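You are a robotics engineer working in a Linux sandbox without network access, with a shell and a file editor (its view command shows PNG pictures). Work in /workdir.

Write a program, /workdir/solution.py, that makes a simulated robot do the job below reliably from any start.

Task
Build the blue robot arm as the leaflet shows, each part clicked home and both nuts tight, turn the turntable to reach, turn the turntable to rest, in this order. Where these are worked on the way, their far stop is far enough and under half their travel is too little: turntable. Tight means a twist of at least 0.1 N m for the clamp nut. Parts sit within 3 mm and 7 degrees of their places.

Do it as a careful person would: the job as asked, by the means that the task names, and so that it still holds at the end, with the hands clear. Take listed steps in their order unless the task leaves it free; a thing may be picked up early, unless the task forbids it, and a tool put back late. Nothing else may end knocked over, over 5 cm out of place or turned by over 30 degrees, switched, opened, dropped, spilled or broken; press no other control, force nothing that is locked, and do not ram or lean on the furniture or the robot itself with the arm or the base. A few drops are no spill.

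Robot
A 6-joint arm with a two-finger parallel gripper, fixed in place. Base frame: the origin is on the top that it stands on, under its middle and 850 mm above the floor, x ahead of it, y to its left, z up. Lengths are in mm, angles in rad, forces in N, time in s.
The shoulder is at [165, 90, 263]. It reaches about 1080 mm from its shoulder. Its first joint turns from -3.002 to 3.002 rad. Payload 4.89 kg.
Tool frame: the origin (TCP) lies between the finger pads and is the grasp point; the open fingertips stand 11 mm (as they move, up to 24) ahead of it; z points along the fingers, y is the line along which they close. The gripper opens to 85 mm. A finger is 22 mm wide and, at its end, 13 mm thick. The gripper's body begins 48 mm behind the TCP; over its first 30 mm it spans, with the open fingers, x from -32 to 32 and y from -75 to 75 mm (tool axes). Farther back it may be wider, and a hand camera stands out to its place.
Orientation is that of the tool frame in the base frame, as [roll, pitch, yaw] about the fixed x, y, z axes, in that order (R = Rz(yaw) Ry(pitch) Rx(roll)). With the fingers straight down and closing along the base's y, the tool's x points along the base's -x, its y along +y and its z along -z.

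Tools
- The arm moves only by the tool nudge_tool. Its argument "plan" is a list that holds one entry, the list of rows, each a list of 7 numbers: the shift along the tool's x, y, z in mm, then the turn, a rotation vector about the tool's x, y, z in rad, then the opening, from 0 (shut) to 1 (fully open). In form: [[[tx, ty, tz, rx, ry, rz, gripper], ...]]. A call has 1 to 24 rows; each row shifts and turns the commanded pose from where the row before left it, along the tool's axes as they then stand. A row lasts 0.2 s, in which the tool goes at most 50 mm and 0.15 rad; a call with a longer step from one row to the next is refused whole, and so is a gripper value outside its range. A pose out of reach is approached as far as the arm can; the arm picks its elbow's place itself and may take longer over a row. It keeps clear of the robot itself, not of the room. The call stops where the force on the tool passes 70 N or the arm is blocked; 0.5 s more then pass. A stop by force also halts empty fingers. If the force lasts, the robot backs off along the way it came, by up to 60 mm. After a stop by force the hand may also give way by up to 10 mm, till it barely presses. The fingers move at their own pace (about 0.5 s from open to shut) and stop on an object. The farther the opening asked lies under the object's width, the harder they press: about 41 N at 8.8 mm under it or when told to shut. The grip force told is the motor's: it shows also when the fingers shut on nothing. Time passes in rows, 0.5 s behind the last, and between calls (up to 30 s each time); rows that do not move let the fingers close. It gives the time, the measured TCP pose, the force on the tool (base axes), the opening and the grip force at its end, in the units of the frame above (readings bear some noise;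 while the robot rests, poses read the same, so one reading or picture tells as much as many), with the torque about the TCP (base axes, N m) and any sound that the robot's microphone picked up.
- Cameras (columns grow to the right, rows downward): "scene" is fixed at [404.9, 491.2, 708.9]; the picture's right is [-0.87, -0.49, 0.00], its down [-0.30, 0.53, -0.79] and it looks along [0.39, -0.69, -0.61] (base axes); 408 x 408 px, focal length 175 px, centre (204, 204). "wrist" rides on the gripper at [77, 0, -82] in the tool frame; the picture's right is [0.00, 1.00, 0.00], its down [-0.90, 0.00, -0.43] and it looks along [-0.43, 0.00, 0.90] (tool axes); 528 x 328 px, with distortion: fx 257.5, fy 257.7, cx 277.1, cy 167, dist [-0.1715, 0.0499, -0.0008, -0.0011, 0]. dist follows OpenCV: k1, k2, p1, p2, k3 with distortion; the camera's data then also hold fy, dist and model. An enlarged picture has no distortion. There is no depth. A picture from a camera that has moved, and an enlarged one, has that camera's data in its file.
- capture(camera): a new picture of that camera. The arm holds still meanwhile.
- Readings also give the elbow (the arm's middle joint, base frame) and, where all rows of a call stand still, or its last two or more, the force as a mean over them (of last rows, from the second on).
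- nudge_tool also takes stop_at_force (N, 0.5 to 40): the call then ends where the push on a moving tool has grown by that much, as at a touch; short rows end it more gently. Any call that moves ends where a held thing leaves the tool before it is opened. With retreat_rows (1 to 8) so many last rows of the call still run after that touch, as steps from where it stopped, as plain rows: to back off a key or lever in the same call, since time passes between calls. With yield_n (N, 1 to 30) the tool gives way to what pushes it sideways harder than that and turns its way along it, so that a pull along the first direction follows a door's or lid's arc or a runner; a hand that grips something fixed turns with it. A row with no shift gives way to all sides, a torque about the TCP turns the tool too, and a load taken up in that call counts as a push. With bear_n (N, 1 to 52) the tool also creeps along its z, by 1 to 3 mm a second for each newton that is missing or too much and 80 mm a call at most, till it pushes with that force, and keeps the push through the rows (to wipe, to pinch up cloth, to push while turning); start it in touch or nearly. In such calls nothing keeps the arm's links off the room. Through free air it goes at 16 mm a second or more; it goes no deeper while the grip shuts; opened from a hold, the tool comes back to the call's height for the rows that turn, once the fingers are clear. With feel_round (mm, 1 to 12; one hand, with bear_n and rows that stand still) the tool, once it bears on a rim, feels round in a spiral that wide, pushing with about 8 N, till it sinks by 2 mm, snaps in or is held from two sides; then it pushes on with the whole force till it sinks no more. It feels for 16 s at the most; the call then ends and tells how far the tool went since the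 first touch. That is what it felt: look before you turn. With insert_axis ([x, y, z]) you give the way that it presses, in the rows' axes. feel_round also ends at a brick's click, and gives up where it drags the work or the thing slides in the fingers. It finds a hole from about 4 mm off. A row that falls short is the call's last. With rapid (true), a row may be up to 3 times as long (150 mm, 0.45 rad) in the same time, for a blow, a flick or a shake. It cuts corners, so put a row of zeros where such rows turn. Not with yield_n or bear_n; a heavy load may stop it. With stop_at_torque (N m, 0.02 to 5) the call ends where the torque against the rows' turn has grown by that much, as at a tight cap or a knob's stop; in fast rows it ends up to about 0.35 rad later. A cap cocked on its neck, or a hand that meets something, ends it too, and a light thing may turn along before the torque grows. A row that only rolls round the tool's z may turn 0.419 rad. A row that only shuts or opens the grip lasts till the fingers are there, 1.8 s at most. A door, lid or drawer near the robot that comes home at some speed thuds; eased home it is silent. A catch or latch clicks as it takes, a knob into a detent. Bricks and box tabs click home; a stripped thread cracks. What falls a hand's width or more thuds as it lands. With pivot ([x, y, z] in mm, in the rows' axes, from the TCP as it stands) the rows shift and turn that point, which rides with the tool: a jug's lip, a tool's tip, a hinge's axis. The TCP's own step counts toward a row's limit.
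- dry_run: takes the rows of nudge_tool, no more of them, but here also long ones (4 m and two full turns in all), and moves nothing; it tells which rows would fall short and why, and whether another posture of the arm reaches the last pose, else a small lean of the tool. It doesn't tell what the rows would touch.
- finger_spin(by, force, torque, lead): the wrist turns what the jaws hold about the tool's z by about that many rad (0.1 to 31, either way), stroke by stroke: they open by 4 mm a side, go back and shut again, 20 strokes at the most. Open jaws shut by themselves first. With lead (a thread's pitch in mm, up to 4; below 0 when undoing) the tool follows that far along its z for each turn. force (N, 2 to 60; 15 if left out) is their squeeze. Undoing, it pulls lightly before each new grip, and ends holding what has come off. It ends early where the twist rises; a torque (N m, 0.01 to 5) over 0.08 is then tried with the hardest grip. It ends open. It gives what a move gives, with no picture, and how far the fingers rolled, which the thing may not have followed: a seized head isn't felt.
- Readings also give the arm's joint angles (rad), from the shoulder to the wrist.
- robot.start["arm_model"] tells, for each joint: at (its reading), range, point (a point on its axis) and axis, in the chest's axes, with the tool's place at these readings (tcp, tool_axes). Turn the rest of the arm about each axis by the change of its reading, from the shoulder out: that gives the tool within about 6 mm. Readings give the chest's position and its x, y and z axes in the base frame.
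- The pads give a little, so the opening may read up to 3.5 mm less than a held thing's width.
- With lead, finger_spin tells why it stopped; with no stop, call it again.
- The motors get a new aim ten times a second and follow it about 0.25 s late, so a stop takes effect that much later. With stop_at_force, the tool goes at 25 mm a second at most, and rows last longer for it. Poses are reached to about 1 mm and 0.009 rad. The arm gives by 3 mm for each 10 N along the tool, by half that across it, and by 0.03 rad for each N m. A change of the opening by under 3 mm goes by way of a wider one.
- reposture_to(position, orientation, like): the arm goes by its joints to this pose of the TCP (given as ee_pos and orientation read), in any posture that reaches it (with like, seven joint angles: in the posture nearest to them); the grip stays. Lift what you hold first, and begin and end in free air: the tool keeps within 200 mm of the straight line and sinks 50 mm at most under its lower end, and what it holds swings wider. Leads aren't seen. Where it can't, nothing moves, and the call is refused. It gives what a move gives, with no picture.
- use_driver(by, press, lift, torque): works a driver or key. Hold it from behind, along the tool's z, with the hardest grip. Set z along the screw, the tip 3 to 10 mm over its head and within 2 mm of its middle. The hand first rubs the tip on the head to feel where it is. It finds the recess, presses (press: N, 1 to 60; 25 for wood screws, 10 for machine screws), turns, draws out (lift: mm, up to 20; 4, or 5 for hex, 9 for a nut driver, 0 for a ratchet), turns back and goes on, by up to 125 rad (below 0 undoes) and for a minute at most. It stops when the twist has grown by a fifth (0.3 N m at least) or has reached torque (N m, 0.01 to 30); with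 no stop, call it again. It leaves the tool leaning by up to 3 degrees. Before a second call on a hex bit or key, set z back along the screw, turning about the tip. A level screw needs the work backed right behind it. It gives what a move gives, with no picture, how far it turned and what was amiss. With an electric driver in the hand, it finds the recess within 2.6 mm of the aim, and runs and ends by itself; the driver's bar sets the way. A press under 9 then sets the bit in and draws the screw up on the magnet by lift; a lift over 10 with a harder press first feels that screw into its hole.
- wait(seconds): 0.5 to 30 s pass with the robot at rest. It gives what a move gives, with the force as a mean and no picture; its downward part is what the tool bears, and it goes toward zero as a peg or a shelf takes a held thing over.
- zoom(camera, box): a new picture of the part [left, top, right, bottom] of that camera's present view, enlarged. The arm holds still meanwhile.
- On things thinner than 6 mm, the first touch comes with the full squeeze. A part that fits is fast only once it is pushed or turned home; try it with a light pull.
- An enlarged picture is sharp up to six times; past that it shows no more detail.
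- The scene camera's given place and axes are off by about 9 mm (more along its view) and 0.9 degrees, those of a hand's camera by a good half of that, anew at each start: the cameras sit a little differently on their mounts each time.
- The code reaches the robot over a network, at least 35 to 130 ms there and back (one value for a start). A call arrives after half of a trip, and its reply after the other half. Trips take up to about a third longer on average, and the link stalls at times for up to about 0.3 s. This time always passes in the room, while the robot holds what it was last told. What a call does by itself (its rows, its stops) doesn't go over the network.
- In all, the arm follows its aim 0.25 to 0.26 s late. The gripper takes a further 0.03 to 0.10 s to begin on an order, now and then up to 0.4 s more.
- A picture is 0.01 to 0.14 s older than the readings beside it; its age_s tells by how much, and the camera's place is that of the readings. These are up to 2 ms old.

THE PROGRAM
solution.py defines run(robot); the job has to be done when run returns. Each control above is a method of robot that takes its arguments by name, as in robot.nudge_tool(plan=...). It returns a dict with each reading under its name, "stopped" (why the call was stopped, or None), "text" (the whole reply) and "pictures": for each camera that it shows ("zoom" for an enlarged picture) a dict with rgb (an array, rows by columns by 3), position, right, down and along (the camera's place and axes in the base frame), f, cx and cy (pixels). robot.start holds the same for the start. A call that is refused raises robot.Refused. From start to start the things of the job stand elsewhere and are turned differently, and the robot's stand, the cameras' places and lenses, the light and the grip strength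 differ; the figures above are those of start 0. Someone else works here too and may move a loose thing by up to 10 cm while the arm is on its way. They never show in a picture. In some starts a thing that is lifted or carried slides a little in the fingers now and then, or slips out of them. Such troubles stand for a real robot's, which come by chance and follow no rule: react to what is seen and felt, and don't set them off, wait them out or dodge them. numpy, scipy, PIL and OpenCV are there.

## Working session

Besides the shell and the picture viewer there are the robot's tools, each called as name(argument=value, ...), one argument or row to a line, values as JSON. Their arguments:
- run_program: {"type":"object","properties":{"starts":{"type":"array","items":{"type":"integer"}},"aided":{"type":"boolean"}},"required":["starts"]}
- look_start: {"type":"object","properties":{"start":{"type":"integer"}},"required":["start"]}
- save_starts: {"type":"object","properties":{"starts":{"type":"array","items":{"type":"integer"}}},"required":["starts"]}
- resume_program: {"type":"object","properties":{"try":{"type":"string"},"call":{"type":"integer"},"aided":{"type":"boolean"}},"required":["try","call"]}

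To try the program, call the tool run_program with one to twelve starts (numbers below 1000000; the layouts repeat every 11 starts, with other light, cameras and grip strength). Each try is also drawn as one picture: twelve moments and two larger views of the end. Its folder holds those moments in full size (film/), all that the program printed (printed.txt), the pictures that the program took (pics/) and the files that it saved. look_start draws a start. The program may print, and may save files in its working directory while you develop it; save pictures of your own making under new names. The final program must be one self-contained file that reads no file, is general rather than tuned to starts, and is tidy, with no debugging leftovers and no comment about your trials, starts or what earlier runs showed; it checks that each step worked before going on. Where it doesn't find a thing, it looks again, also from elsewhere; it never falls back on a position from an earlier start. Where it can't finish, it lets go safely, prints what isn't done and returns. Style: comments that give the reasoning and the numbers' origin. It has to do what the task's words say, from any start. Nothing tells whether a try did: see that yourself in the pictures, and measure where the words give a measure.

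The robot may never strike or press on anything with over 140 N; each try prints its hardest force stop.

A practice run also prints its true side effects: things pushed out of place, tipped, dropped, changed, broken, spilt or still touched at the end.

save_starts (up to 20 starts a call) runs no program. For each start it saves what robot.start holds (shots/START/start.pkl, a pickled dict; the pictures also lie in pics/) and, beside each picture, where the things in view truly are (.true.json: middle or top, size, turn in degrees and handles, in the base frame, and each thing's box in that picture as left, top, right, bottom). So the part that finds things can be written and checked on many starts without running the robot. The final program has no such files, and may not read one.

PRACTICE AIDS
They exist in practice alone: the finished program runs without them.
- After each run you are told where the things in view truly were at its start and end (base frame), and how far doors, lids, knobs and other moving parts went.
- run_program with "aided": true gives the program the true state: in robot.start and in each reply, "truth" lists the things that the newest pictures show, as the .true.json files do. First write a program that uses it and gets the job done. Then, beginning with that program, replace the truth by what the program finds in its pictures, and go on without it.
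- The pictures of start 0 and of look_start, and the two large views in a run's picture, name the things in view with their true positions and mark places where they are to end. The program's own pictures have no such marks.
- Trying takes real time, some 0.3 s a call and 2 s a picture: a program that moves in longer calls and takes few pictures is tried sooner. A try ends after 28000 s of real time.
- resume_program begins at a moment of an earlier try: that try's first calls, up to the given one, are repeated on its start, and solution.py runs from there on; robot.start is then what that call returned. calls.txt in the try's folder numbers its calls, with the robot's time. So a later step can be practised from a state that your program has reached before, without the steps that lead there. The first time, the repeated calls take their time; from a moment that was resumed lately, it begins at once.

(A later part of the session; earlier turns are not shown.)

View /workdir/runs/045_start144/film.png

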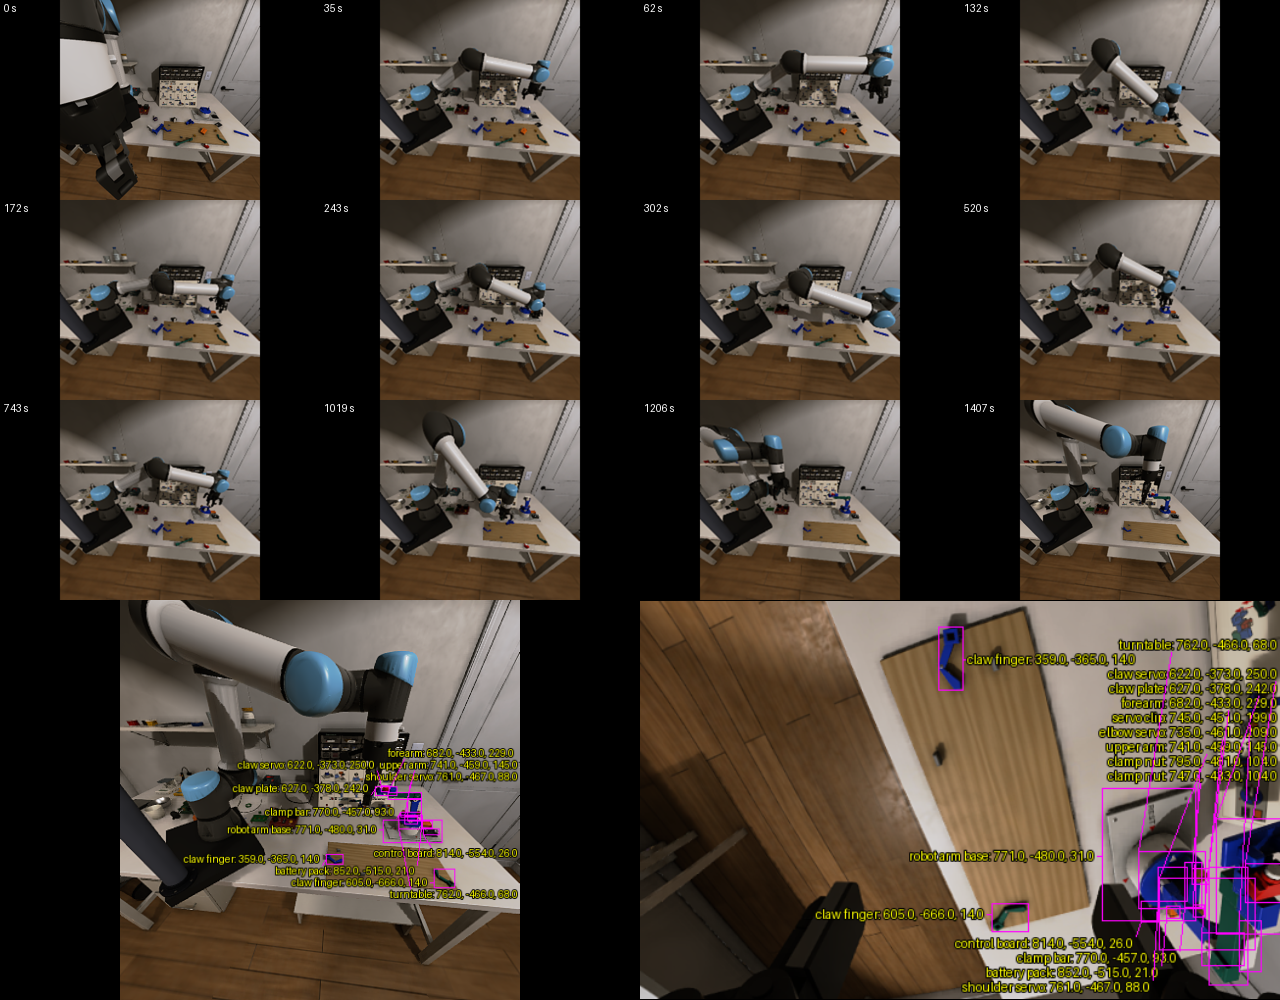

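```bash
cd /workdir; cat pm.py; grep -n "" runs/045_start144/calls.txt | sed -n '560,640p' | cut -c1-170; cat src/f_bench.py
```

```text
import sys,glob,os
from mont import mont
import cv2
d,a,b=sys.argv[1],int(sys.argv[2]),int(sys.argv[3]); n=int(sys.argv[4]) if len(sys.argv)>4 else 9
z=[int(l.split()[0]) for l in open(d+'/calls.txt') if l.split()[-1]=='zoom']
p=sorted(glob.glob(d+'/pics/*_zoom.png'),key=lambda f:int(os.path.basename(f).split('_')[0]))
print(len(z),len(p))
ims=[]
for c,f in zip(z,p):
    if a<=c<=b:
        i=cv2.imread(f); cv2.putText(i,'call %d %s'%(c,os.path.basename(f)[:4]),(3,16),0,.6,(0,255,255),1); ims.append(i)
mont(ims[:n],'m.png',3,scale=.8)
560:560 1143.9 s nudge_tool
561:561 1145.0 s wait
562:562 1145.1 s zoom
563:563 1150.7 s nudge_tool
564:564 1151.8 s wait
565:565 1151.9 s zoom
566:566 1155.3 s nudge_tool
567:567 1156.4 s wait
568:568 1156.4 s zoom
569:569 1164.6 s nudge_tool
570:570 1165.7 s wait
571:571 1165.8 s zoom
572:572 1167.4 s nudge_tool
573:573 1168.5 s wait
574:574 1168.6 s zoom
575:575 1170.3 s nudge_tool
576:576 1171.3 s wait
577:577 1171.4 s zoom
578:578 1173.2 s nudge_tool
579:579 1174.2 s wait
580:580 1174.3 s zoom
581:581 1175.9 s nudge_tool
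582:582 1176.9 s wait
583:583 1177.0 s zoom
584:584 1179.7 s nudge_tool
585:585 1180.7 s wait
586:586 1180.8 s zoom
587:587 1183.2 s nudge_tool
588:588 1184.3 s wait
589:589 1184.4 s zoom
590:590 1185.9 s nudge_tool
591:591 1187.0 s wait
592:592 1187.1 s zoom
593:593 1188.8 s nudge_tool
594:594 1189.9 s wait
595:595 1190.0 s zoom
596:596 1206.4 s nudge_tool
597:597 1207.5 s wait
598:598 1207.6 s zoom
599:599 1209.1 s nudge_tool
600:600 1210.2 s wait
601:601 1210.3 s zoom
602:602 1211.8 s nudge_tool
603:603 1212.9 s wait
604:604 1213.0 s zoom
605:605 1214.5 s nudge_tool
606:606 1215.6 s wait
607:607 1215.7 s zoom
608:608 1217.3 s nudge_tool
609:609 1218.4 s wait
610:610 1218.5 s zoom
611:611 1220.3 s nudge_tool
612:612 1221.4 s wait
613:613 1221.5 s zoom
614:614 1223.1 s nudge_tool
615:615 1224.2 s wait
616:616 1224.3 s zoom
617:617 1226.0 s nudge_tool
618:618 1227.1 s wait
619:619 1227.2 s zoom
620:620 1228.9 s nudge_tool
621:621 1230.0 s wait
622:622 1230.1 s zoom
623:623 1232.1 s nudge_tool
624:624 1233.2 s wait
625:625 1233.3 s zoom
626:626 1234.6 s nudge_tool
627:627 1235.7 s wait
628:628 1235.8 s zoom
629:629 1237.5 s nudge_tool
630:630 1238.6 s wait
631:631 1238.6 s zoom
632:632 1240.4 s nudge_tool
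633:633 1241.5 s wait
634:634 1241.5 s zoom
635:635 1243.0 s nudge_tool
636:636 1244.1 s wait
637:637 1244.2 s zoom
638:638 1245.5 s nudge_tool
639:639 1246.6 s wait
640:640 1246.7 s zoom
# ---------------------------------------------------------------- the bench

# Shares of a part's edges that the pictures bear out. One that is there shows 0.3 to 0.8, the right part in a wrong
# attitude up to 0.4, and one that isn't there under 0.1.
PLAIN, SURE, FAIR, FAINT = 0.45, 0.35, 0.22, 0.1
RIGHT, FRONT, BACK = 460, -127, 310     # the bench's edges and the leaflet's foot, from the parts board's middle


def spot_stand(view, near=None):
    """The base's pose in a view and its share of edges borne out: it is sought at blue patches, or all round near."""
    stand, sketch = SOLIDS["stand"], Sketch(view, 1.5 if near is None else 2)
    turns = [pose(turn=turn * Z) for turn in np.arange(0, 2 * np.pi, 0.06)]
    if near is None:
        poses = [planar(pose(sketch.rays_end(seed, DECK))) @ turn
                 for seed in sketch.blobs("blue", 7000) for turn in turns]
    else:
        poses = [sketch.match(stand, near @ turn, anywhere=True)[0] for turn in turns]
    if not poses:
        return None, 0.0
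    T, _ = max((sketch.match(stand, T) for T in poses), key=score_of)
    return fit(stand, T, [view], (6, 3, 1.5), loose=(9, 9, 6, 0.015, 0.015, 0.1))


def likelihood(T):
    """Few parts lie upside down, and many would look much the same if they did."""
    return 1.0 if T[2, 2] > -0.7 else 0.8


def printed(T, views):
    """Only its print tells the battery's top from its bottom. Above 0 if the views show print on the top at this pose,
    below 0 if they show that face plain, 0 if they don't show it."""
    x, y = np.meshgrid(np.arange(-18, 16, 0.5), np.arange(-10, 10, 0.5))
    face = apply(T, np.dstack([x, y, np.full(x.shape, 21.7)]))
    shades = [cv2.GaussianBlur(sample(view.rgb, view.project(face)[0])[..., 0], (0, 0), 0.7) + 0.01 for view in views
              if angle(view.camera[:3, 3] - face[20, 34], T[:3, 2]) < 1.3]
    # Closing fills in thin strokes but not shadows. Strokes read under 0.8 of what is round them, plain faces 0.93.
    return max((0.87 - np.percentile(shade / cv2.morphologyEx(shade, cv2.MORPH_CLOSE, np.ones((7, 7))), 4)
                for shade in shades), default=0)


class Bench:
    """What is known of the things on the bench."""

    def __init__(self):
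        self.base = self.turntable = self.board = None
        self.parts = kit()
        self.felt = []                # spots on the parts board at which something has been felt, and not yet seen

    def named(self, name):
        return next(part for part in self.parts if part.name == name)

    def things(self, but=()):
        """(solid, pose) of all that has been found, but for these parts."""
        fixed = [(SOLIDS["base"], self.base), (SOLIDS["turntable"], self.turntable),
                 (SOLIDS["parts board"], self.board), (TESTER, self.board)]
        loose = [(part.solid, part.T) for part in self.parts if part not in but]
        return [(solid, T) for solid, T in fixed + loose if T is not None]

    def seat_of(self, part):
        carrier = {"base": self.base, "turntable": self.turntable}.get(part.carrier)
        return (self.seat_of(self.named(part.carrier)) if carrier is None else carrier) @ part.seat

    def loose(self):
        return [part for part in self.parts if not part.seated]

    def built(self):
        """The base and the turntable, each with all that sits on it, as two solids."""
        groups = [list(SHAPES["base"]), list(SHAPES["turntable"])]
        for part in self.parts:
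            if part.seated:
                on_table = part.carrier != "base"
                T = inv(self.turntable if on_table else self.base) @ self.seat_of(part)
                groups[on_table] += [piece.moved(T) for piece in part.solid.pieces]
        return [Solid(pieces) for pieces in groups]

    def set_stand(self, base, turntable):
        self.base, self.turntable = planar(base), planar(turntable)
        for part in self.parts:
            if part.seated:
                part.T = self.seat_of(part)

    @property
    def turned(self):
        """The turntable's angle from REST."""
        return wrap(heading(self.turntable[:3, 0]) - heading(self.base[:3, 0]))

    def track(self, views, base, reaches, blockers=()):
        """Follows the turntable, and if asked the base, in new views: neither is fixed, so any push may move them.

        Returns the share of edges borne out; if that is too small, nothing is changed.
        """
        lower, upper = self.built()
        B, T, slack = self.base, self.turntable, reaches[0] / 3
        upright = slack, slack, 0.02, 2e-4, 2e-4
        if base:
            B, support = fit(lower, B, views, reaches, [*blockers, (upper, T)], (*upright, 0.01 * slack), most=900)
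            T = B @ inv(self.base) @ T
        if base != "only":
            T, support = fit(upper, T, views, reaches, [*blockers, (lower, B)], (*upright, 0.04 * slack), T, 1200)
            B = B if base else shifted(B, T[:3, 3] - B[:3, 3])
        if support > FAIR:
            self.set_stand(B, T)
        return support

    def spot_work(self, view):
        """Finds the base, and the turntable's angle on it, anywhere in a view; tells whether it did."""
        known, B = (self.base, self.turntable), planar(spot_stand(view, self.base)[0])
        sketch, upper = Sketch(view, 2), self.built()[1]
        turned = [B @ pose(turn=a * Z) for a in np.linspace(0, REACH, 31)]
        self.set_stand(B, max(turned, key=lambda T: sketch.match(upper, T)[1]))
        found = self.track([view], True, WIDELY) > FAIR
        if not found:
            self.set_stand(*known)
        return found

    def in_seat(self, part, views):
        """The share of a part's edges that the views bear out in its seat: 0 if they clearly show it beside or above
        that, and FAIR if they hardly show the place."""
        seat, blockers = self.seat_of(part), self.things(but=[part])
        if sum(len(Edges(part.solid, seat, view, 1, blockers, 400).points) for view in views) < 30:
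            return FAIR
        held, support = fit(part.solid, seat, views, (2, 1), blockers, (0.5, 0.5, 0.1, 0.01, 0.01, 0.01))
        free, other = fit(part.solid, seat, views, (5, 2.5, 1), blockers, (2, 2, 3, 0.1, 0.1, 0.1))
        off = gap(free, held, part.solid.centre)[0] > 2.5 or angle(free[:3, 2], Z) > 0.1
        return 0.0 if off and other > max(1.25 * support, 0.9 * SURE) else support

    def to_come(self, part):
        """(solid, pose) of the parts that will sit in the arm by the time that this one goes in, and don't yet."""
        return [(other.solid, self.seat_of(other)) for other in self.parts[:self.parts.index(part)] if not other.seated]

    def ground(self, points, spare=0.0):
        """The height of what a loose part would lie on at these points, with the raised areas widened by spare."""
        x, y, _ = np.moveaxis(apply(inv(self.base), points), -1, 0)
        on_plate = (abs(x - 16) < 115.6 + spare) & (abs(y) < 65.8 + spare)
        height = np.where(np.hypot(x, y) < 47.7 + spare, DECK, PLATE * on_plate)
        if self.board is not None:
            over = np.all(abs(apply(inv(self.board), points)[..., :2]) < np.add(BOARD[:2], spare), -1)
            height = np.maximum(height, BOARD[2] * over)
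        return height

    def spot_board(self, views):
        """The parts board, roughly: a rectangle of wood with none round it (the floor is wood too), on a 4 mm grid."""
        x, y = np.meshgrid(np.arange(-900, 600, 4), np.arange(-700, 300, 4))
        grid = apply(self.base, np.dstack([x, y, np.full(x.shape, BOARD[2])]))
        wood, seen = np.zeros((2,) + grid.shape[:2], np.float32)
        for view in views:
            pixels, depth = view.project(grid)
            shows = view.inside(pixels) & (depth > 0)
            wood += shows * (lookup(view.blurred(1)[1], pixels, COLOURS.index("wood")) - 0.5)
            seen += shows
        offsets, best = np.stack(np.meshgrid(*[np.arange(-280, 281, 4)] * 2), -1), (0.0, None)
        for a in np.arange(0, np.pi, 0.03):
            beyond = (abs(offsets @ pose(turn=a * Z)[:2, :2]) - BOARD[:2]).max(2)
            inner, rim = beyond < 0, (beyond > 0) & (beyond < 20)
            score = cv2.filter2D(wood / np.maximum(seen, 1), -1, np.float32(inner / inner.sum() - rim / rim.sum()),
                                 borderType=cv2.BORDER_CONSTANT)
            if score.max() > best[0]:
                middle = grid.reshape(-1, 3)[score.argmax()]
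                best = score.max(), planar(pose(middle, (a + heading(self.base[:3, 0])) * Z))
        return best

    def fit_board(self, views):
        """Sets the parts board exactly; its pegs tell which way round it lies."""
        solid = SOLIDS["parts board"]
        T, _ = fit(solid, self.board, views, WIDELY, loose=(20, 20, 0.01, 1e-4, 1e-4, 0.1))
        pegs = Solid(solid.pieces[1:])
        both = T, T @ pose(turn=np.pi * Z)
        self.board = planar(max(both, key=lambda P: fit(pegs, P, views, (2,), loose=[0.01] * 6)[1]))

    def laid(self, part, R, middle):
        """The pose of a part so turned, lying flat under this point."""
        T = pose(middle, R) @ pose(-part.solid.centre)
        return shifted(T, Z * (self.ground(middle) - apply(T, part.solid.corners)[:, 2].min()))

    def tipped(self, part, T):
        """The pose that a part sinks into from here: over an edge it tilts till its weight is lowest."""
        skin = part.solid.skin[::2]
        for step in (0.15, 0.06, 0.02, 0.006):
            poses = [about(apply(T, part.weight_at), (a * step, b * step, 0)) @ T
                     for a, b in itertools.product((0, -1, 1, -2, 2), repeat=2)]
            points = np.array([apply(P, skin) for P in poses])
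            lifts = (self.ground(points) - points[..., 2]).max(1)
            T = shifted(poses[lifts.argmin()], Z * lifts.min())
        return T

    def guesses(self, part, sketch, seed, rests):
        """The best matches round a seed (with None, anywhere in the sketch), for these attitudes and all headings."""
        def laid_at(pixel, R):
            spot = sketch.rays_end(pixel, 15)
            return self.laid(part, R, sketch.rays_end(pixel, apply(self.laid(part, R, spot), part.solid.centre)[2]))

        found = []
        for rest in rests:
            alike = sum(abs(rest[2] @ S[:3, :3] @ rest[2] - 1) < 0.01 for S in part.symmetries)
            count = int(2 * np.pi * part.solid.reach / 5 / alike) + 1
            for k in range(count):
                R = pose(turn=Z * 2 * np.pi * k / count / alike)[:3, :3] @ rest
                pixel = seed
                if seed is None:
                    T, _ = sketch.match(part.solid, laid_at(sketch.middle, R), anywhere=True)
                    pixel = sketch.pixels(apply(T, part.solid.centre))
                found.append(sketch.match(part.solid, laid_at(pixel, R)))
        return found

    def measure(self, part, T, views, reaches):
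        """Fits a loose part from this pose on; returns its pose and the share of its edges borne out.

        Height and tilt show badly from above, so they are taken from how it must lie, unless the pictures clearly
        tell otherwise (it may lean on another part).
        """
        blockers = self.things(but=[part])
        views = [view for view in views if view.inside(view.project(apply(T, part.solid.centre))[0], -10)]
        free, free_support = fit(part.solid, T, views, reaches, blockers, (8, 8, 4, 0.1, 0.1, 0.2), most=250)
        if free_support < 0.7 * FAIR:
            return free, free_support
        lying = self.tipped(part, free)
        T, support = fit(part.solid, lying, views, (2, 1.5), blockers, (3, 3, 0.03, 0.002, 0.002, 0.1), most=250)
        # A nut on its head looks like an upright one whose collar has sunk into the bench, which none can do.
        middle = apply(free, part.solid.centre)
        sunk = part.threaded and middle[2] - self.ground(middle) < part.solid.centre[2] - 2
        if support < 0.8 * free_support and not sunk:
            T, support = free, 0.8 * free_support
        if part.threaded and abs(T[2, 2]) < 0.99:         # a round part is reckoned to lie with its y axis level
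            T = T @ pose(turn=Z * heading(T[2, :2]))
        return T, support

    def examine(self, part, views):
        """Measures a part in close views. From afar most look much the same end for end, so that is tried too."""
        guesses = [part.T]
        if gap(part.T, self.seat_of(part))[0] < 1:        # it may stick part way in its seat, and lean by its play
            leans = [0 * X] + [0.1 * level(k * np.pi / 3) for k in range(6)]
            guesses = [raised(part.T @ pose(turn=lean), height)
                       for height in range(0, part.depth, 5) for lean in leans]
        T, support = max((self.measure(part, guess, views, (5, 2.5, 1.5)) for guess in guesses), key=score_of)
        best = T, support * likelihood(T)
        for axis in (X, Y, Z):
            turn = about(part.solid.centre, np.pi * axis)
            if support > 0.7 * FAIR and not any(np.allclose(turn[:3, :3], S[:3, :3]) for S in part.symmetries):
                twin, share = self.measure(part, self.tipped(part, T @ turn), views, (4, 2, 1.5))
                best = max(best, (twin, 0.97 * share * likelihood(twin)), key=score_of)
        T, support = best
        if part.name == "battery pack":
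            T = max(T, T @ about(part.solid.centre, np.pi * X),
                    key=lambda P: printed(P, views) + 0.01 * P[:3, 2] @ part.T[:3, 2])
        return T, support / likelihood(best[0])

    def judge(self, part, guesses, views):
        """Fits the best few distinct guesses to all views; returns the best pose and its share of edges borne out."""
        tried, best = [], (None, 0.0)
        for T, score in sorted(guesses, key=score_of, reverse=True):
            if len(tried) == 6 or (tried and score < (0.85 if best[1] > SURE else 0.65) * tried[0][0]):
                break
            if (any(np.all(np.less(gap(T, other, part.solid.centre), (12, 0.4))) for _, other in tried)
                    or any(np.linalg.norm(apply(T, part.solid.centre) - spot) < 15 for spot in part.not_at)):
                continue
            tried.append((score, T))
            tipped = self.tipped(part, T)
            for start in [T, tipped] if max(gap(T, tipped, part.solid.centre) / np.array([1.5, 0.04])) > 1 else [T]:
                P, support = self.measure(part, start, views, (6, 3, 1.5))
                support *= likelihood(P)
                points = apply(P, part.solid.skin[::5])
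                if support > best[1] and self.on_top(points.mean(0)) and not self.taken(points, part):
                    best = P, support
        return best

    def on_top(self, point):
        """Whether a point is over the free bench: the lines of the floor and of the leaflet may look like a part."""
        x, y, _ = apply(inv(self.board), point)
        return x < RIGHT + 10 and FRONT - 10 < y < BACK - 10

    def taken(self, points, part):
        """Whether a good share of these points lies inside other things."""
        # The base's black sockets look much like the control board on its back.
        inside = points[:, 2] < self.ground(points) - 3
        inside |= SOLIDS["base"].distance(apply(inv(self.base), points)) < 0.5
        for other in self.parts:
            if other.T is not None and other is not part and np.linalg.norm(other.middle - points.mean(0)) < 140:
                inside |= other.solid.distance(apply(inv(other.T), points)) < 0.5
        return inside.mean() > 0.12

    def seeds(self, part, sketches):
        """(sketch, seed) pairs on patches of the part's colour; for each spot, that nearest to a picture's middle."""
        area = np.prod(np.sort(part.solid.high - part.solid.low)[1:]) * 0.6
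        found = [(sketch, seed) for sketch in sketches for seed in sketch.blobs(part.colour, area)]
        others = [other for other in self.parts if other.T is not None and other is not part]
        kept, spots = [], []
        for sketch, seed in sorted(found, key=lambda entry: np.linalg.norm(entry[1] - entry[0].middle)):
            spot = sketch.rays_end(seed, 15)
            if (all(np.linalg.norm(spot - other) > 14 for other in spots)
                    and all(other.solid.distance(apply(inv(other.T), [spot]))[0] > 4 for other in others)):
                kept.append((sketch, seed))
                spots.append(spot)
        return kept

    def search(self, parts, views, enough=SURE):
        """Looks for these parts in the views, till enough of their edges are borne out: the large ones first, and
        first as they usually lie and by their colour."""
        sketches = [Sketch(view, 1.0) for view in views]
        best = {part: 0.0 for part in parts}
        for usual, by_colour in ((True, True), (True, False), (False, True), (False, False)):
            for part in sorted(parts, key=lambda part: -part.solid.reach):
                if best[part] >= enough or (by_colour and part.colour == "white"):
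                    continue
                rests = [R for k, R in enumerate(part.rests) if usual == (k == 0 or R[2, 2] > 0.95)]
                seeds = self.seeds(part, sketches) if by_colour else [(sketch, None) for sketch in sketches]
                guesses = [guess for sketch, seed in seeds for guess in self.guesses(part, sketch, seed, rests)]
                T, support = self.judge(part, guesses, views)
                if support > max(best[part] * 1.1, FAIR):
                    part.T, best[part] = T, support
        return best
```

```bash
cd /workdir; sed -n '515,562p' runs/045_start144/calls.txt | awk '{printf "%s %s %s | ",$1,$2,$4}'; echo; python pm.py runs/045_start144 528 562 12; grep -n "claw" src/d_kit.py
```

```text
515 1070.2 nudge_tool | 516 1074.4 nudge_tool | 517 1075.4 nudge_tool | 518 1076.8 nudge_tool | 519 1077.8 wait | 520 1077.9 zoom | 521 1079.6 nudge_tool | 522 1082.4 nudge_tool | 523 1083.6 nudge_tool | 524 1084.7 wait | 525 1084.8 zoom | 526 1087.1 nudge_tool | 527 1088.2 wait | 528 1088.2 zoom | 529 1092.9 nudge_tool | 530 1096.5 nudge_tool | 531 1097.5 nudge_tool | 532 1098.5 wait | 533 1098.6 zoom | 534 1099.6 nudge_tool | 535 1100.4 nudge_tool | 536 1101.1 nudge_tool | 537 1101.9 nudge_tool | 538 1103.7 nudge_tool | 539 1104.7 nudge_tool | 540 1107.2 nudge_tool | 541 1108.4 nudge_tool | 542 1109.6 nudge_tool | 543 1110.4 nudge_tool | 544 1112.4 nudge_tool | 545 1115.1 nudge_tool | 546 1116.1 nudge_tool | 547 1117.3 nudge_tool | 548 1118.6 nudge_tool | 549 1119.8 nudge_tool | 550 1120.9 wait | 551 1121.0 zoom | 552 1123.3 nudge_tool | 553 1124.4 wait | 554 1124.5 zoom | 555 1136.0 nudge_tool | 556 1138.5 nudge_tool | 557 1139.6 nudge_tool | 558 1140.7 wait | 559 1140.8 zoom | 560 1143.9 nudge_tool | 561 1145.0 wait | 562 1145.1 zoom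 | 
146 146
48:def claw_finger(colour, side):
111:    "claw plate": socket("blue") + pocket((-26.05, 0), (6.4, 11.9), (9.5, 15), (4.4, 12.7), "blue")
114:    "claw servo": [box(span(5.95), span(11.35), (0, 21.3), "red", 0.6),
119:    "green claw finger": claw_finger("green", 1),
120:    "blue claw finger": claw_finger("blue", -1),
197:        return Part(colour + " claw finger", colour, "claw plate", (-53.05, -12 * side, 4.4), 16,
228:        Part("claw plate", "blue", "forearm", (-101, 0, 22), 18,
232:        Part("claw servo", "red", "claw plate", (-26.05, 0, 4.4), 9,
```

View /workdir/m.png

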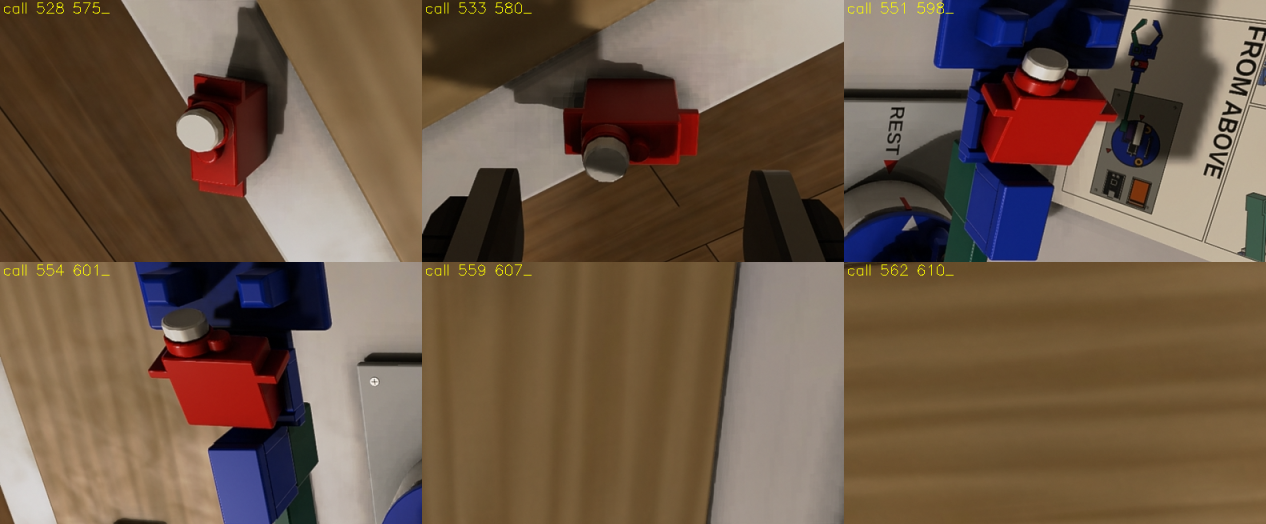

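```bash
cd /workdir; grep -n "^class Sketch" -A95 src/c_vision.py; grep -n "^def fit" -A50 src/c_vision.py; grep -n "^class View" -A45 src/c_vision.py
```

```text
298:class Sketch:
299-    """A view brought down to about one pixel for each grain (mm): its edges by direction, and its colours."""
300-
301-    def __init__(self, view, grain):
302-        self.view, self.grain = view, grain
303-        self.shrink = min(1.0, 1 / (grain * view.scale(view.on_plane(view.centre_pixel, 0))))
304-        soft = cv2.GaussianBlur(view.rgb, (0, 0), 0.5 / self.shrink)
305-        small = cv2.resize(soft, None, fx=self.shrink, fy=self.shrink, interpolation=cv2.INTER_LINEAR)
306-        tones = np.sqrt(small + np.float32(0.02))
307-        du, dv = (cv2.Sobel(tones, -1, *order) / 4 for order in ((1, 0), (0, 1)))
308-        uu, uv, vv = (du * du).sum(2), (du * dv).sum(2), (dv * dv).sum(2)
309-        strength = uu + vv + 0.04 ** 2
310-        layers = [cv2.dilate(np.maximum((np.cos(a) * (uu - vv) + 2 * np.sin(a) * uv) / strength, 0).astype(np.float32),
311-                             np.ones((3, 3))) for a in 2 * np.pi * np.arange(BINS) / BINS]
312-        self.colours = colour_maps(small) / np.float32(255)
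313-        layers = [cv2.blur(layer, (2, 2)) for layer in layers] + list(np.moveaxis(self.colours, 2, 0))
314-        # Beyond the picture's border all that can be said is "perhaps".
315-        self.layers = np.pad(np.uint8(np.multiply(layers, 255)), [(0, 0), (BORDER,) * 2, (BORDER,) * 2],
316-                             constant_values=77)
317-        self.middle = np.array(small.shape[1::-1]) // 2
318-
319-    def pixels(self, points):
320-        return (self.view.project(points)[0] + 0.5) * self.shrink - 0.5
321-
322-    def rays_end(self, pixels, z):
323-        return self.view.on_plane((np.asarray(pixels, float) + 0.5) / self.shrink - 0.5, z)
324-
325-    def blobs(self, colour, area):
326-        """Seeds on the patches of this colour that may hold a thing which shows about area (mm2) of it."""
327-        mask = np.uint8(self.colours[..., COLOURS.index(colour)] > 0.5)
328-        mask = cv2.morphologyEx(mask, cv2.MORPH_CLOSE, np.ones((3, 3)))
329-        count, labels, stats, _ = cv2.connectedComponentsWithStats(mask)
330-        seeds = []
331-        for k in range(1, count):
332-            share = stats[k, cv2.CC_STAT_AREA] * self.grain ** 2 / area
333-            if 0.2 < share < 8:
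334-                spots = np.argwhere(labels == k)[:, ::-1]
335-                # A patch that is too large may be several things that touch: its ends are tried too.
336-                offsets = spots - spots.mean(0)
337-                along = offsets @ np.linalg.eigh(offsets.T @ offsets)[1][:, 1]
338-                shares = np.array_split(spots[np.argsort(along)], int(share + 0.6)) if share > 1.4 else []
339-                seeds += [part.mean(0) for part in [spots] + shares]
340-        return seeds
341-
342-    def match(self, solid, T, anywhere=False):
343-        """The pose at which the solid fits best if shifted a little (or anywhere) from this one, and how well."""
344-        half, stride = (self.middle, 2) if anywhere else (np.array([WINDOW, WINDOW]), 1)
345-        windows = sliding_window_view(self.layers, 2 * half[::-1] + 1, (1, 2))[..., ::stride, ::stride]
346-        origin = self.view.camera[:3, 3]
347-        index, points, across, colours = outline(solid, apply(inv(T), origin), 80 if anywhere else 120, 1.5)
348-        points, across = apply(T, points), across @ T[:3, :3].T
349-        here = self.pixels(points)
350-        du, dv = (self.pixels(points + solid.edges[index, 3:6] @ T[:3, :3].T) - here).T
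351-        direction = np.rint(np.arctan2(du, -dv) * BINS / np.pi).astype(int) % BINS
352-
353-        def mean(layer, pixels):
354-            u, v = np.clip(np.rint(pixels).astype(int) + BORDER - half, 0, np.subtract(windows.shape[2:0:-1], 1)).T
355-            return windows[layer, v, u].sum(0, np.uint16) / (255 * max(len(u), 1))
356-
357-        beside = np.stack([self.pixels(points + side * max(1.5, self.grain) * across) for side in (-1, 1)], 1)
358-        own, known = colours.max(1), colours >= 0
359-        rim = ~known[:, 1] & (own >= 0) & (own <= COLOURS.index("black"))
360-        score = (mean(direction, here) * (0.25 + 0.75 * mean(BINS + colours[known], beside[known]))
361-                 * (1 - 0.6 * mean(BINS + own[rim], 2 * beside[rim, 1] - here[rim])))
362-        v, u = np.unravel_index(score.argmax(), score.shape)
363-        middle = apply(T, solid.centre)
364-        spot = self.rays_end(self.pixels(middle) + (stride * u, stride * v) - half, middle[2])
365-        return shifted(T, spot - middle), score[v, u]
234:def fit(solid, T, views, reaches, blockers=(), loose=(20, 20, 20, 1, 1, 1), frame=None, most=400, first=None):
235-    """Moves a solid till its edges lie on the pictures' edges. Returns its pose and the share of edges borne out.
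236-
237-    reaches tells how far (mm) edges are sought in each round, and loose how far the pose may be from the given one:
238-    mm along and rad about the axes of frame (if none is given, the base's axes through the solid's middle).
239-    The search begins at the pose first, if that is given.
240-    """
241-    prior, frame = T, pose(apply(T, solid.centre)) if frame is None else frame
242-    hinge = apply(inv(T), frame[:3, 3])
243-    T = T if first is None else first
244-    turned = np.kron(np.eye(2), frame[:3, :3])
245-    stiffness = turned @ np.diag(1 / np.square(loose)) @ turned.T
246-    for reach in reaches:
247-        found = [Edges(solid, T, view, reach, blockers, most) for view in views]
248-        for spread in reach * SPREADS:
249-            middle = apply(T, hinge)
250-            A, b = stiffness.copy(), stiffness @ np.r_[frame[:3, 3] - middle, rotvec(prior @ inv(T))]
251-            for edges in found:
252-                miss, weight, lever = edges.pulls(T, spread)
253-                J = np.hstack([lever, np.cross(apply(T, edges.points) - middle, lever)])
254-                A += ALIKE * J.T @ (J * weight[:, None])
255-                b += ALIKE * J.T @ (weight * miss)
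256-            T = twisted(T, np.linalg.solve(A, b), middle)
257-    return T, borne_out(found, T)
258-
259-
260-def calibrate(solid, T, views):
261-    """Finds the camera's true pose in its told one, from views all round a solid that stands on the bench.
262-
263-    The views' common mount is changed in place. Returns the solid's pose and each view's share of edges borne out.
264-    """
265-    def alone(view):
266-        """The solid's pose as this view has it: views rolled against each other may disagree by 4 cm."""
267-        guesses = T, Sketch(view, 3).match(solid, T)[0]
268-        return max((fit(solid, P, [view], WIDELY, loose=(12, 12, 12, 0.02, 0.02, 0.05)) for P in guesses),
269-                   key=score_of)[0]
270-
271-    mount = views[0].mount
272-    stiffness = 1 / np.square([6, 6, 12, 0.02, 0.02, 0.02, 50, 50, 1])      # the told pose's errors; the solid is free
273-    for reach in (40, 6, 3, 1.5, 1):
274-        found = [Edges(solid, T, view, reach, (), 700) if reach < 40 else Edges(solid, alone(view), view, 1.5, (), 700)
275-                 for view in views]
276-        for spread in reach * SPREADS:
277-            A, b = np.diag(stiffness), -stiffness * np.r_[mount[:3, 3], rotvec(mount), np.zeros(3)]
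278-            for edges in found:
279-                miss, weight, lever = edges.pulls(T, spread)
280-                points, camera = apply(T, edges.points), edges.view.camera
281-                J = np.hstack([-lever @ camera[:3, :3], -np.cross(points - camera[:3, 3], lever) @ camera[:3, :3],
282-                               lever[:, :2], np.cross(points - T[:3, 3], lever)[:, 2:]])
283-                A += ALIKE * J.T @ (J * weight[:, None])
284-                b += ALIKE * J.T @ (weight * miss)
41:class View:
42-    """An enlarged picture (these have no distortion) with its camera's pose."""
43-
44-    def __init__(self, picture, mount, white):
45-        self.rgb = picture["rgb"].astype(np.float32) / np.asarray(white, np.float32)
46-        self.f = picture["f"]
47-        self.centre = np.array([picture["cx"], picture["cy"]]) - 0.5      # a pixel's middle is at its number
48-        self.centre_pixel = np.array(self.rgb.shape[1::-1]) / 2
49-        self.told = pose(picture["position"], axes(picture["along"], np.asarray(picture["right"], float)))
50-        self.mount = mount
51-        self.hand = None              # (solid, pose) of the fingers, which hide a part of the picture
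52-        self.levels = {}
53-
54-    @property
55-    def camera(self):
56-        return self.told @ self.mount
57-
58-    def project(self, points):
59-        local = apply(inv(self.camera), points)
60-        return self.centre + self.f * local[..., :2] / local[..., 2:], local[..., 2]
61-
62-    def rays(self, pixels):
63-        flat = (np.asarray(pixels, float) - self.centre) / self.f
64-        return unit(np.concatenate([flat, np.ones_like(flat[..., :1])], -1)) @ self.camera[:3, :3].T
65-
66-    def on_plane(self, pixels, z):
67-        rays, origin = self.rays(pixels), self.camera[:3, 3]
68-        return origin + rays * (z - origin[2]) / rays[..., 2:]
69-
70-    def inside(self, pixels, margin=0):
71-        return np.all((pixels >= margin) & (pixels <= np.array(self.rgb.shape[1::-1]) - 1 - margin), axis=-1)
72-
73-    def scale(self, point):
74-        """Pixels for each mm at this point."""
75-        return self.f / self.project(point)[1]
76-
77-    def blurred(self, step):
78-        """Tones and colour maps, smoothed for reading at every step-th pixel."""
79-        if step not in self.levels:
80-            soft = cv2.GaussianBlur(self.rgb, (0, 0), 0.7 * step)
81-            self.levels[step] = soft, colour_maps(soft)
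82-        return self.levels[step]
83-
84-
85-def sample(image, pixels):
86-    pixels = pixels.astype(np.float32)
```

```bash
cd /workdir; sed -n 125,238p src/d_kit.py; sed -n 1,92p src/g_plan.py | sed -n 60,92p; grep -n "def lift_off" -A16 src/g_plan.py; ls x_*.py; cat runs/045_start144/pics/598_zoom.json
```

```text
# button and black servo must not be taken for parts.
TESTER = Solid([box((-535, -388), (150, 280), (0, 70), "red")], 5)


def resting_attitudes(solid, weight_at, symmetries):
    """The rotations in which a solid lies still on a level surface, and the tilt that tips it from each."""
    hull = ConvexHull(solid.corners)
    downs, tilts = [], []
    for plane in hull.equations[np.argsort(-hull.equations @ np.r_[weight_at, 1])]:
        down, height = plane[:3], -plane @ np.r_[weight_at, 1]
        if any(angle(S[:3, :3] @ down, other) < 0.2 for other in downs for S in symmetries):
            continue
        feet = solid.corners[solid.corners @ down + plane[3] > -0.3]
        flat = (feet - weight_at) @ axes(down, np.eye(3)[np.abs(down).argmin()])[:, :2]
        tilt = np.arctan2(-ConvexHull(flat, qhull_options="QJ").equations[:, 2].max(), height)
        if tilt > 0.12:
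            downs.append(down)
            tilts.append(tilt)
    return [axes(-down, np.eye(3)[np.abs(down).argmin()]).T for down in downs], tilts


class Part:
    """One of the kit's parts, with where it belongs and what is known of it now.

    It sits at seat in the frame of its carrier, and goes in by depth. Each of its grips is a block of it
    that the pads may squeeze: (x span, y span, z span, the axis that they close along[, a turn about z]).
    """

    def __init__(self, name, colour, carrier, seat, depth, grips, symmetries=(), shape=None):
        self.name, self.colour, self.carrier, self.seat, self.depth = name, colour, carrier, pose(seat), depth
        self.grips, self.symmetries = grips, [np.eye(4), *symmetries]
        self.solid = solid = SOLIDS[shape or name]
        lines = [np.arange(low + 0.7, high, 1.5) for low, high in zip(solid.low, solid.high)]
        grid = np.stack(np.meshgrid(*lines), -1).reshape(-1, 3)
        self.weight_at = grid[solid.distance(grid) < 0].mean(0)
        self.rests, self.steadiness = resting_attitudes(solid, self.weight_at, self.symmetries)
        self.threaded = shape == "clamp nut"
        self.clicks = not name.startswith("clamp")
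        self.T = None                 # where it was last seen; None while that isn't known
        self.not_at = []              # where it seemed to be from afar, and was not
        self.balked = []              # the lines along which the fingers were to close on it, and met something
        self.seated = self.cleared = False

    def grasps(self):
        return Grasps(self)

    def falls_to(self, up, rest):
        """Whether the part topples into this resting attitude if it is let go with this direction of it up."""
        arms = self.solid.corners - self.weight_at
        for _ in range(200):
            foot = arms[(arms @ up).argmin()]
            up = unit(up + 0.03 * unit(foot - up * (foot @ up)))
        return any(angle(S[:3, :3] @ up, rest[2]) < 0.1 for S in self.symmetries)

    @property
    def middle(self):
        return apply(self.T, self.solid.centre)

    @property
    def size(self):
        """The height of a picture that holds all of it."""
        return 2 * self.solid.reach + 22


def kit():
    """The parts, in the order of the leaflet's steps."""
    def nut(name, side):
        return Part(name, "gold", "clamp bar", (side * STUD[0], 0, 7.8), 7, [(span(2), span(8.35), (3.8, 12.8), 1)],
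                    [pose(turn=Z * k * np.pi / 12) for k in range(1, 24)], "clamp nut")

    def finger(colour, side):
        return Part(colour + " claw finger", colour, "claw plate", (-53.05, -12 * side, 4.4), 16,
                    [((-32, -10), span(4.6, 0.5 * side), (0, 10.1), 1, 0.44 * side),
                     ((-30, -7), span(9, -9 * side), (0, 10.1), 2),
                     ((-58, 7.9), span(4, 0.75 * side), (0, 10.1), 0), (span(7.5), span(7.9), (5.5, 11.9), 1)])

    half_turns = [about((0, 0, 3.9), np.pi * axis) for axis in (Z, X, Y)]
    return [
        Part("battery pack", "orange", "base", (97.8, 31.9, 10.2), 9,
             [(span(24), span(14.85), (1.5, 20.2), 1), (span(25.85), span(13), (1.5, 20.2), 0),
              (span(24), span(13), (0, 21.7), 2)]),
        Part("control board", "black", "base", (97.4, -22.2, 15.8), 6,
             [(span(26), span(17.9), (6.5, 9.5), 1), ((15.5, 28.5), span(5.95), (9.5, 19.7), 1),
              ((-27, 28.9), span(4), (8, 10.5), 0)]),
        Part("shoulder servo", "black", "turntable", (0, 8.2, DECK + 0.4), 10,
             [(span(19), span(18.35), (0.7, 19.5), 1), (span(19.75), (-7, 17.6), (0.7, 19.5), 0),
              (span(19), span(17.6), (0, 20.2), 2)]),
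        Part("clamp bar", "blue", "turntable", (0, STUD[1], POST_TOP + 0.4), 15,
             [(span(40), span(7.95), (0, 7.8), 1), (span(28), span(7.9), (0, 7.8), 2)], half_turns),
        nut("left clamp nut", -1),
        nut("right clamp nut", 1),
        Part("upper arm", "blue", "shoulder servo", (-10, -27.85, 21.4), 18,
             [(span(19.9, -11.5), (-1, 32), (96.5, 108), 0), (span(11.9), span(6.5), (0.5, 21.5), 0),
              (span(11.5), span(6.9), (0.5, 21.5), 1)]),
        Part("elbow servo", "purple", "upper arm", (-11.5, 13.7, 101.1), 8,
             [(span(15.65), (-3.5, 14), (0.7, 16.3), 0), (span(15), span(14.8), (0.7, 16.3), 1),
              (span(15), span(14), (0, 17), 2)]),
        Part("servo clip", "white", "upper arm", (-11.5, 22, 96), 22,
             [(span(24.2), span(6.9), (8, 25.5), 0), (span(23), span(6.95), (22, 26), 1)], [pose(turn=np.pi * Z)]),
        Part("forearm", "green", "elbow servo", (-7.95, -24.25, 17.9), 18,
             [(span(11.4), span(6.9), (0.5, 21.4), 1), ((-89, -13), span(2.9), (1, 21.3), 1),
              (span(8, -101), span(2.9), (22, 36.8), 0), ((-89, -13), span(2.5), (0.4, 21.8), 2)]),
        Part("claw plate", "blue", "forearm", (-101, 0, 22), 18,
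             [(span(11.4), span(6.9), (0.5, 21.4), 1), ((-63, -41), span(24.8), (0.5, 4), 1),
              (span(9, -26), span(15), (4.4, 12.7), 1), (span(11), span(6.5), (0, 21.9), 2),
              ((-63.7, -40), span(24), (0.5, 4), 0)]),
        Part("claw servo", "red", "claw plate", (-26.05, 0, 4.4), 9,
             [(span(5.5), span(16), (15.2, 17.6), 1), (span(5.95), span(11), (0.6, 20.7), 0)]),
        finger("green", 1),
        finger("blue", -1),
    ]


def within_reach(T):
    """This tool pose, leaned out or in no more than the arm needs to reach it."""
    sideways = cross(unit((T[:3, 3] - FIRST_AXIS) * (1, 1, 0)), Z)
    roll = np.clip(roll_of(T), 0.001 - ROLL, ROLL - 0.001)
    for lean in sorted(np.arange(-0.8, 0.81, 0.1), key=abs):
        leaned = tool_pose(T[:3, 3], apply(pose(turn=lean * sideways), T[:3, 2]), roll)
        if links(leaned) is not None:
            return leaned
    return T


def leanings(angles, first=0.0):
    """What a plumb line strays by for each unit of its height: nothing, then by these angles towards eight sides."""
    return [np.zeros(3)] + [np.tan(lean) * level(first + k * np.pi / 4) for lean in angles for k in range(8)]


def overhead(T):
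    """A tool pose over this one and above all the work, which stands up to 265 mm high."""
    return within_reach(raised(T, 380 - T[2, 3]))


class Space:
    """The free room over the bench, with these parts left out and more (solid, pose) pairs put in.

    Things are taken as points on their skins: all of them within 100 mm of near, a few of them elsewhere.
    """

    def __init__(self, bench, but=(), near=None, more=()):
        self.bench, self.things = bench, bench.things(but) + list(more)
        points = np.vstack([apply(T, solid.skin) for solid, T in self.things])
        points = points[points[:, 2] > bench.ground(points) + 0.5]
        self.points = self.few = points[np.unique(np.floor(points / 6) @ (1, 1e3, 1e6), return_index=True)[1]]
        if near is not None:
200:    def lift_off(self, start):
201-        """Poses to lift a part by. The board lies only 4 cm from the bench's edge, so a part from near there is drawn
202-        in over the board at once, till it is 6 cm from the edge, and no higher than it has to be."""
203-        (_, (H, boxes)), board = self.bodies, self.bench.board
204-        far = FRONT + 60 - apply(inv(board) @ start @ H, box_corners(boxes))[:, 1].min()
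205-        for height in (18, LIFT, 52, LOW) if far > 10 else ():
206-            track = [shifted(start, height * Z + way * board[:3, 1]) for way in np.linspace(0, far, int(far / 10) + 2)]
207-            top = raised(track[-1], max(0, LIFT - height))
208-            if all(self.room(T) > 4 for T in track + [top]):
209-                return [track[0], track[-1], top]
210-        return [raised(start, LIFT)]
211-
212-    def low_leg(self, start, goal, margin):
213-        """The first stretch for a part that has been lifted. One that slips bounces about as far as it falls: so it
214-        goes straight away from the bench's edge, and as low as it can."""
215-        if len(self.bodies) == 1 or self.lowest(start) > LOW - 10 or gap(start, goal)[0] < 40:
216-            return []
x_base.py
x_body.py
x_common.py
x_drag.py
x_drop.py
x_drop2.py
x_far.py
x_flip.py
x_log.py
x_nut.py
x_short.py
x_stale.py
x_truth.py
{"position": [526.6, -401.1, 432.6], "right": [0.7062, 0.708, 0.0001], "down": [0.6387, -0.6372, 0.4313], "along": [0.3055, -0.3044, -0.9022], "f": 836.7, "cx": -170.5, "cy": 266.6, "age_s": 0.046}
```

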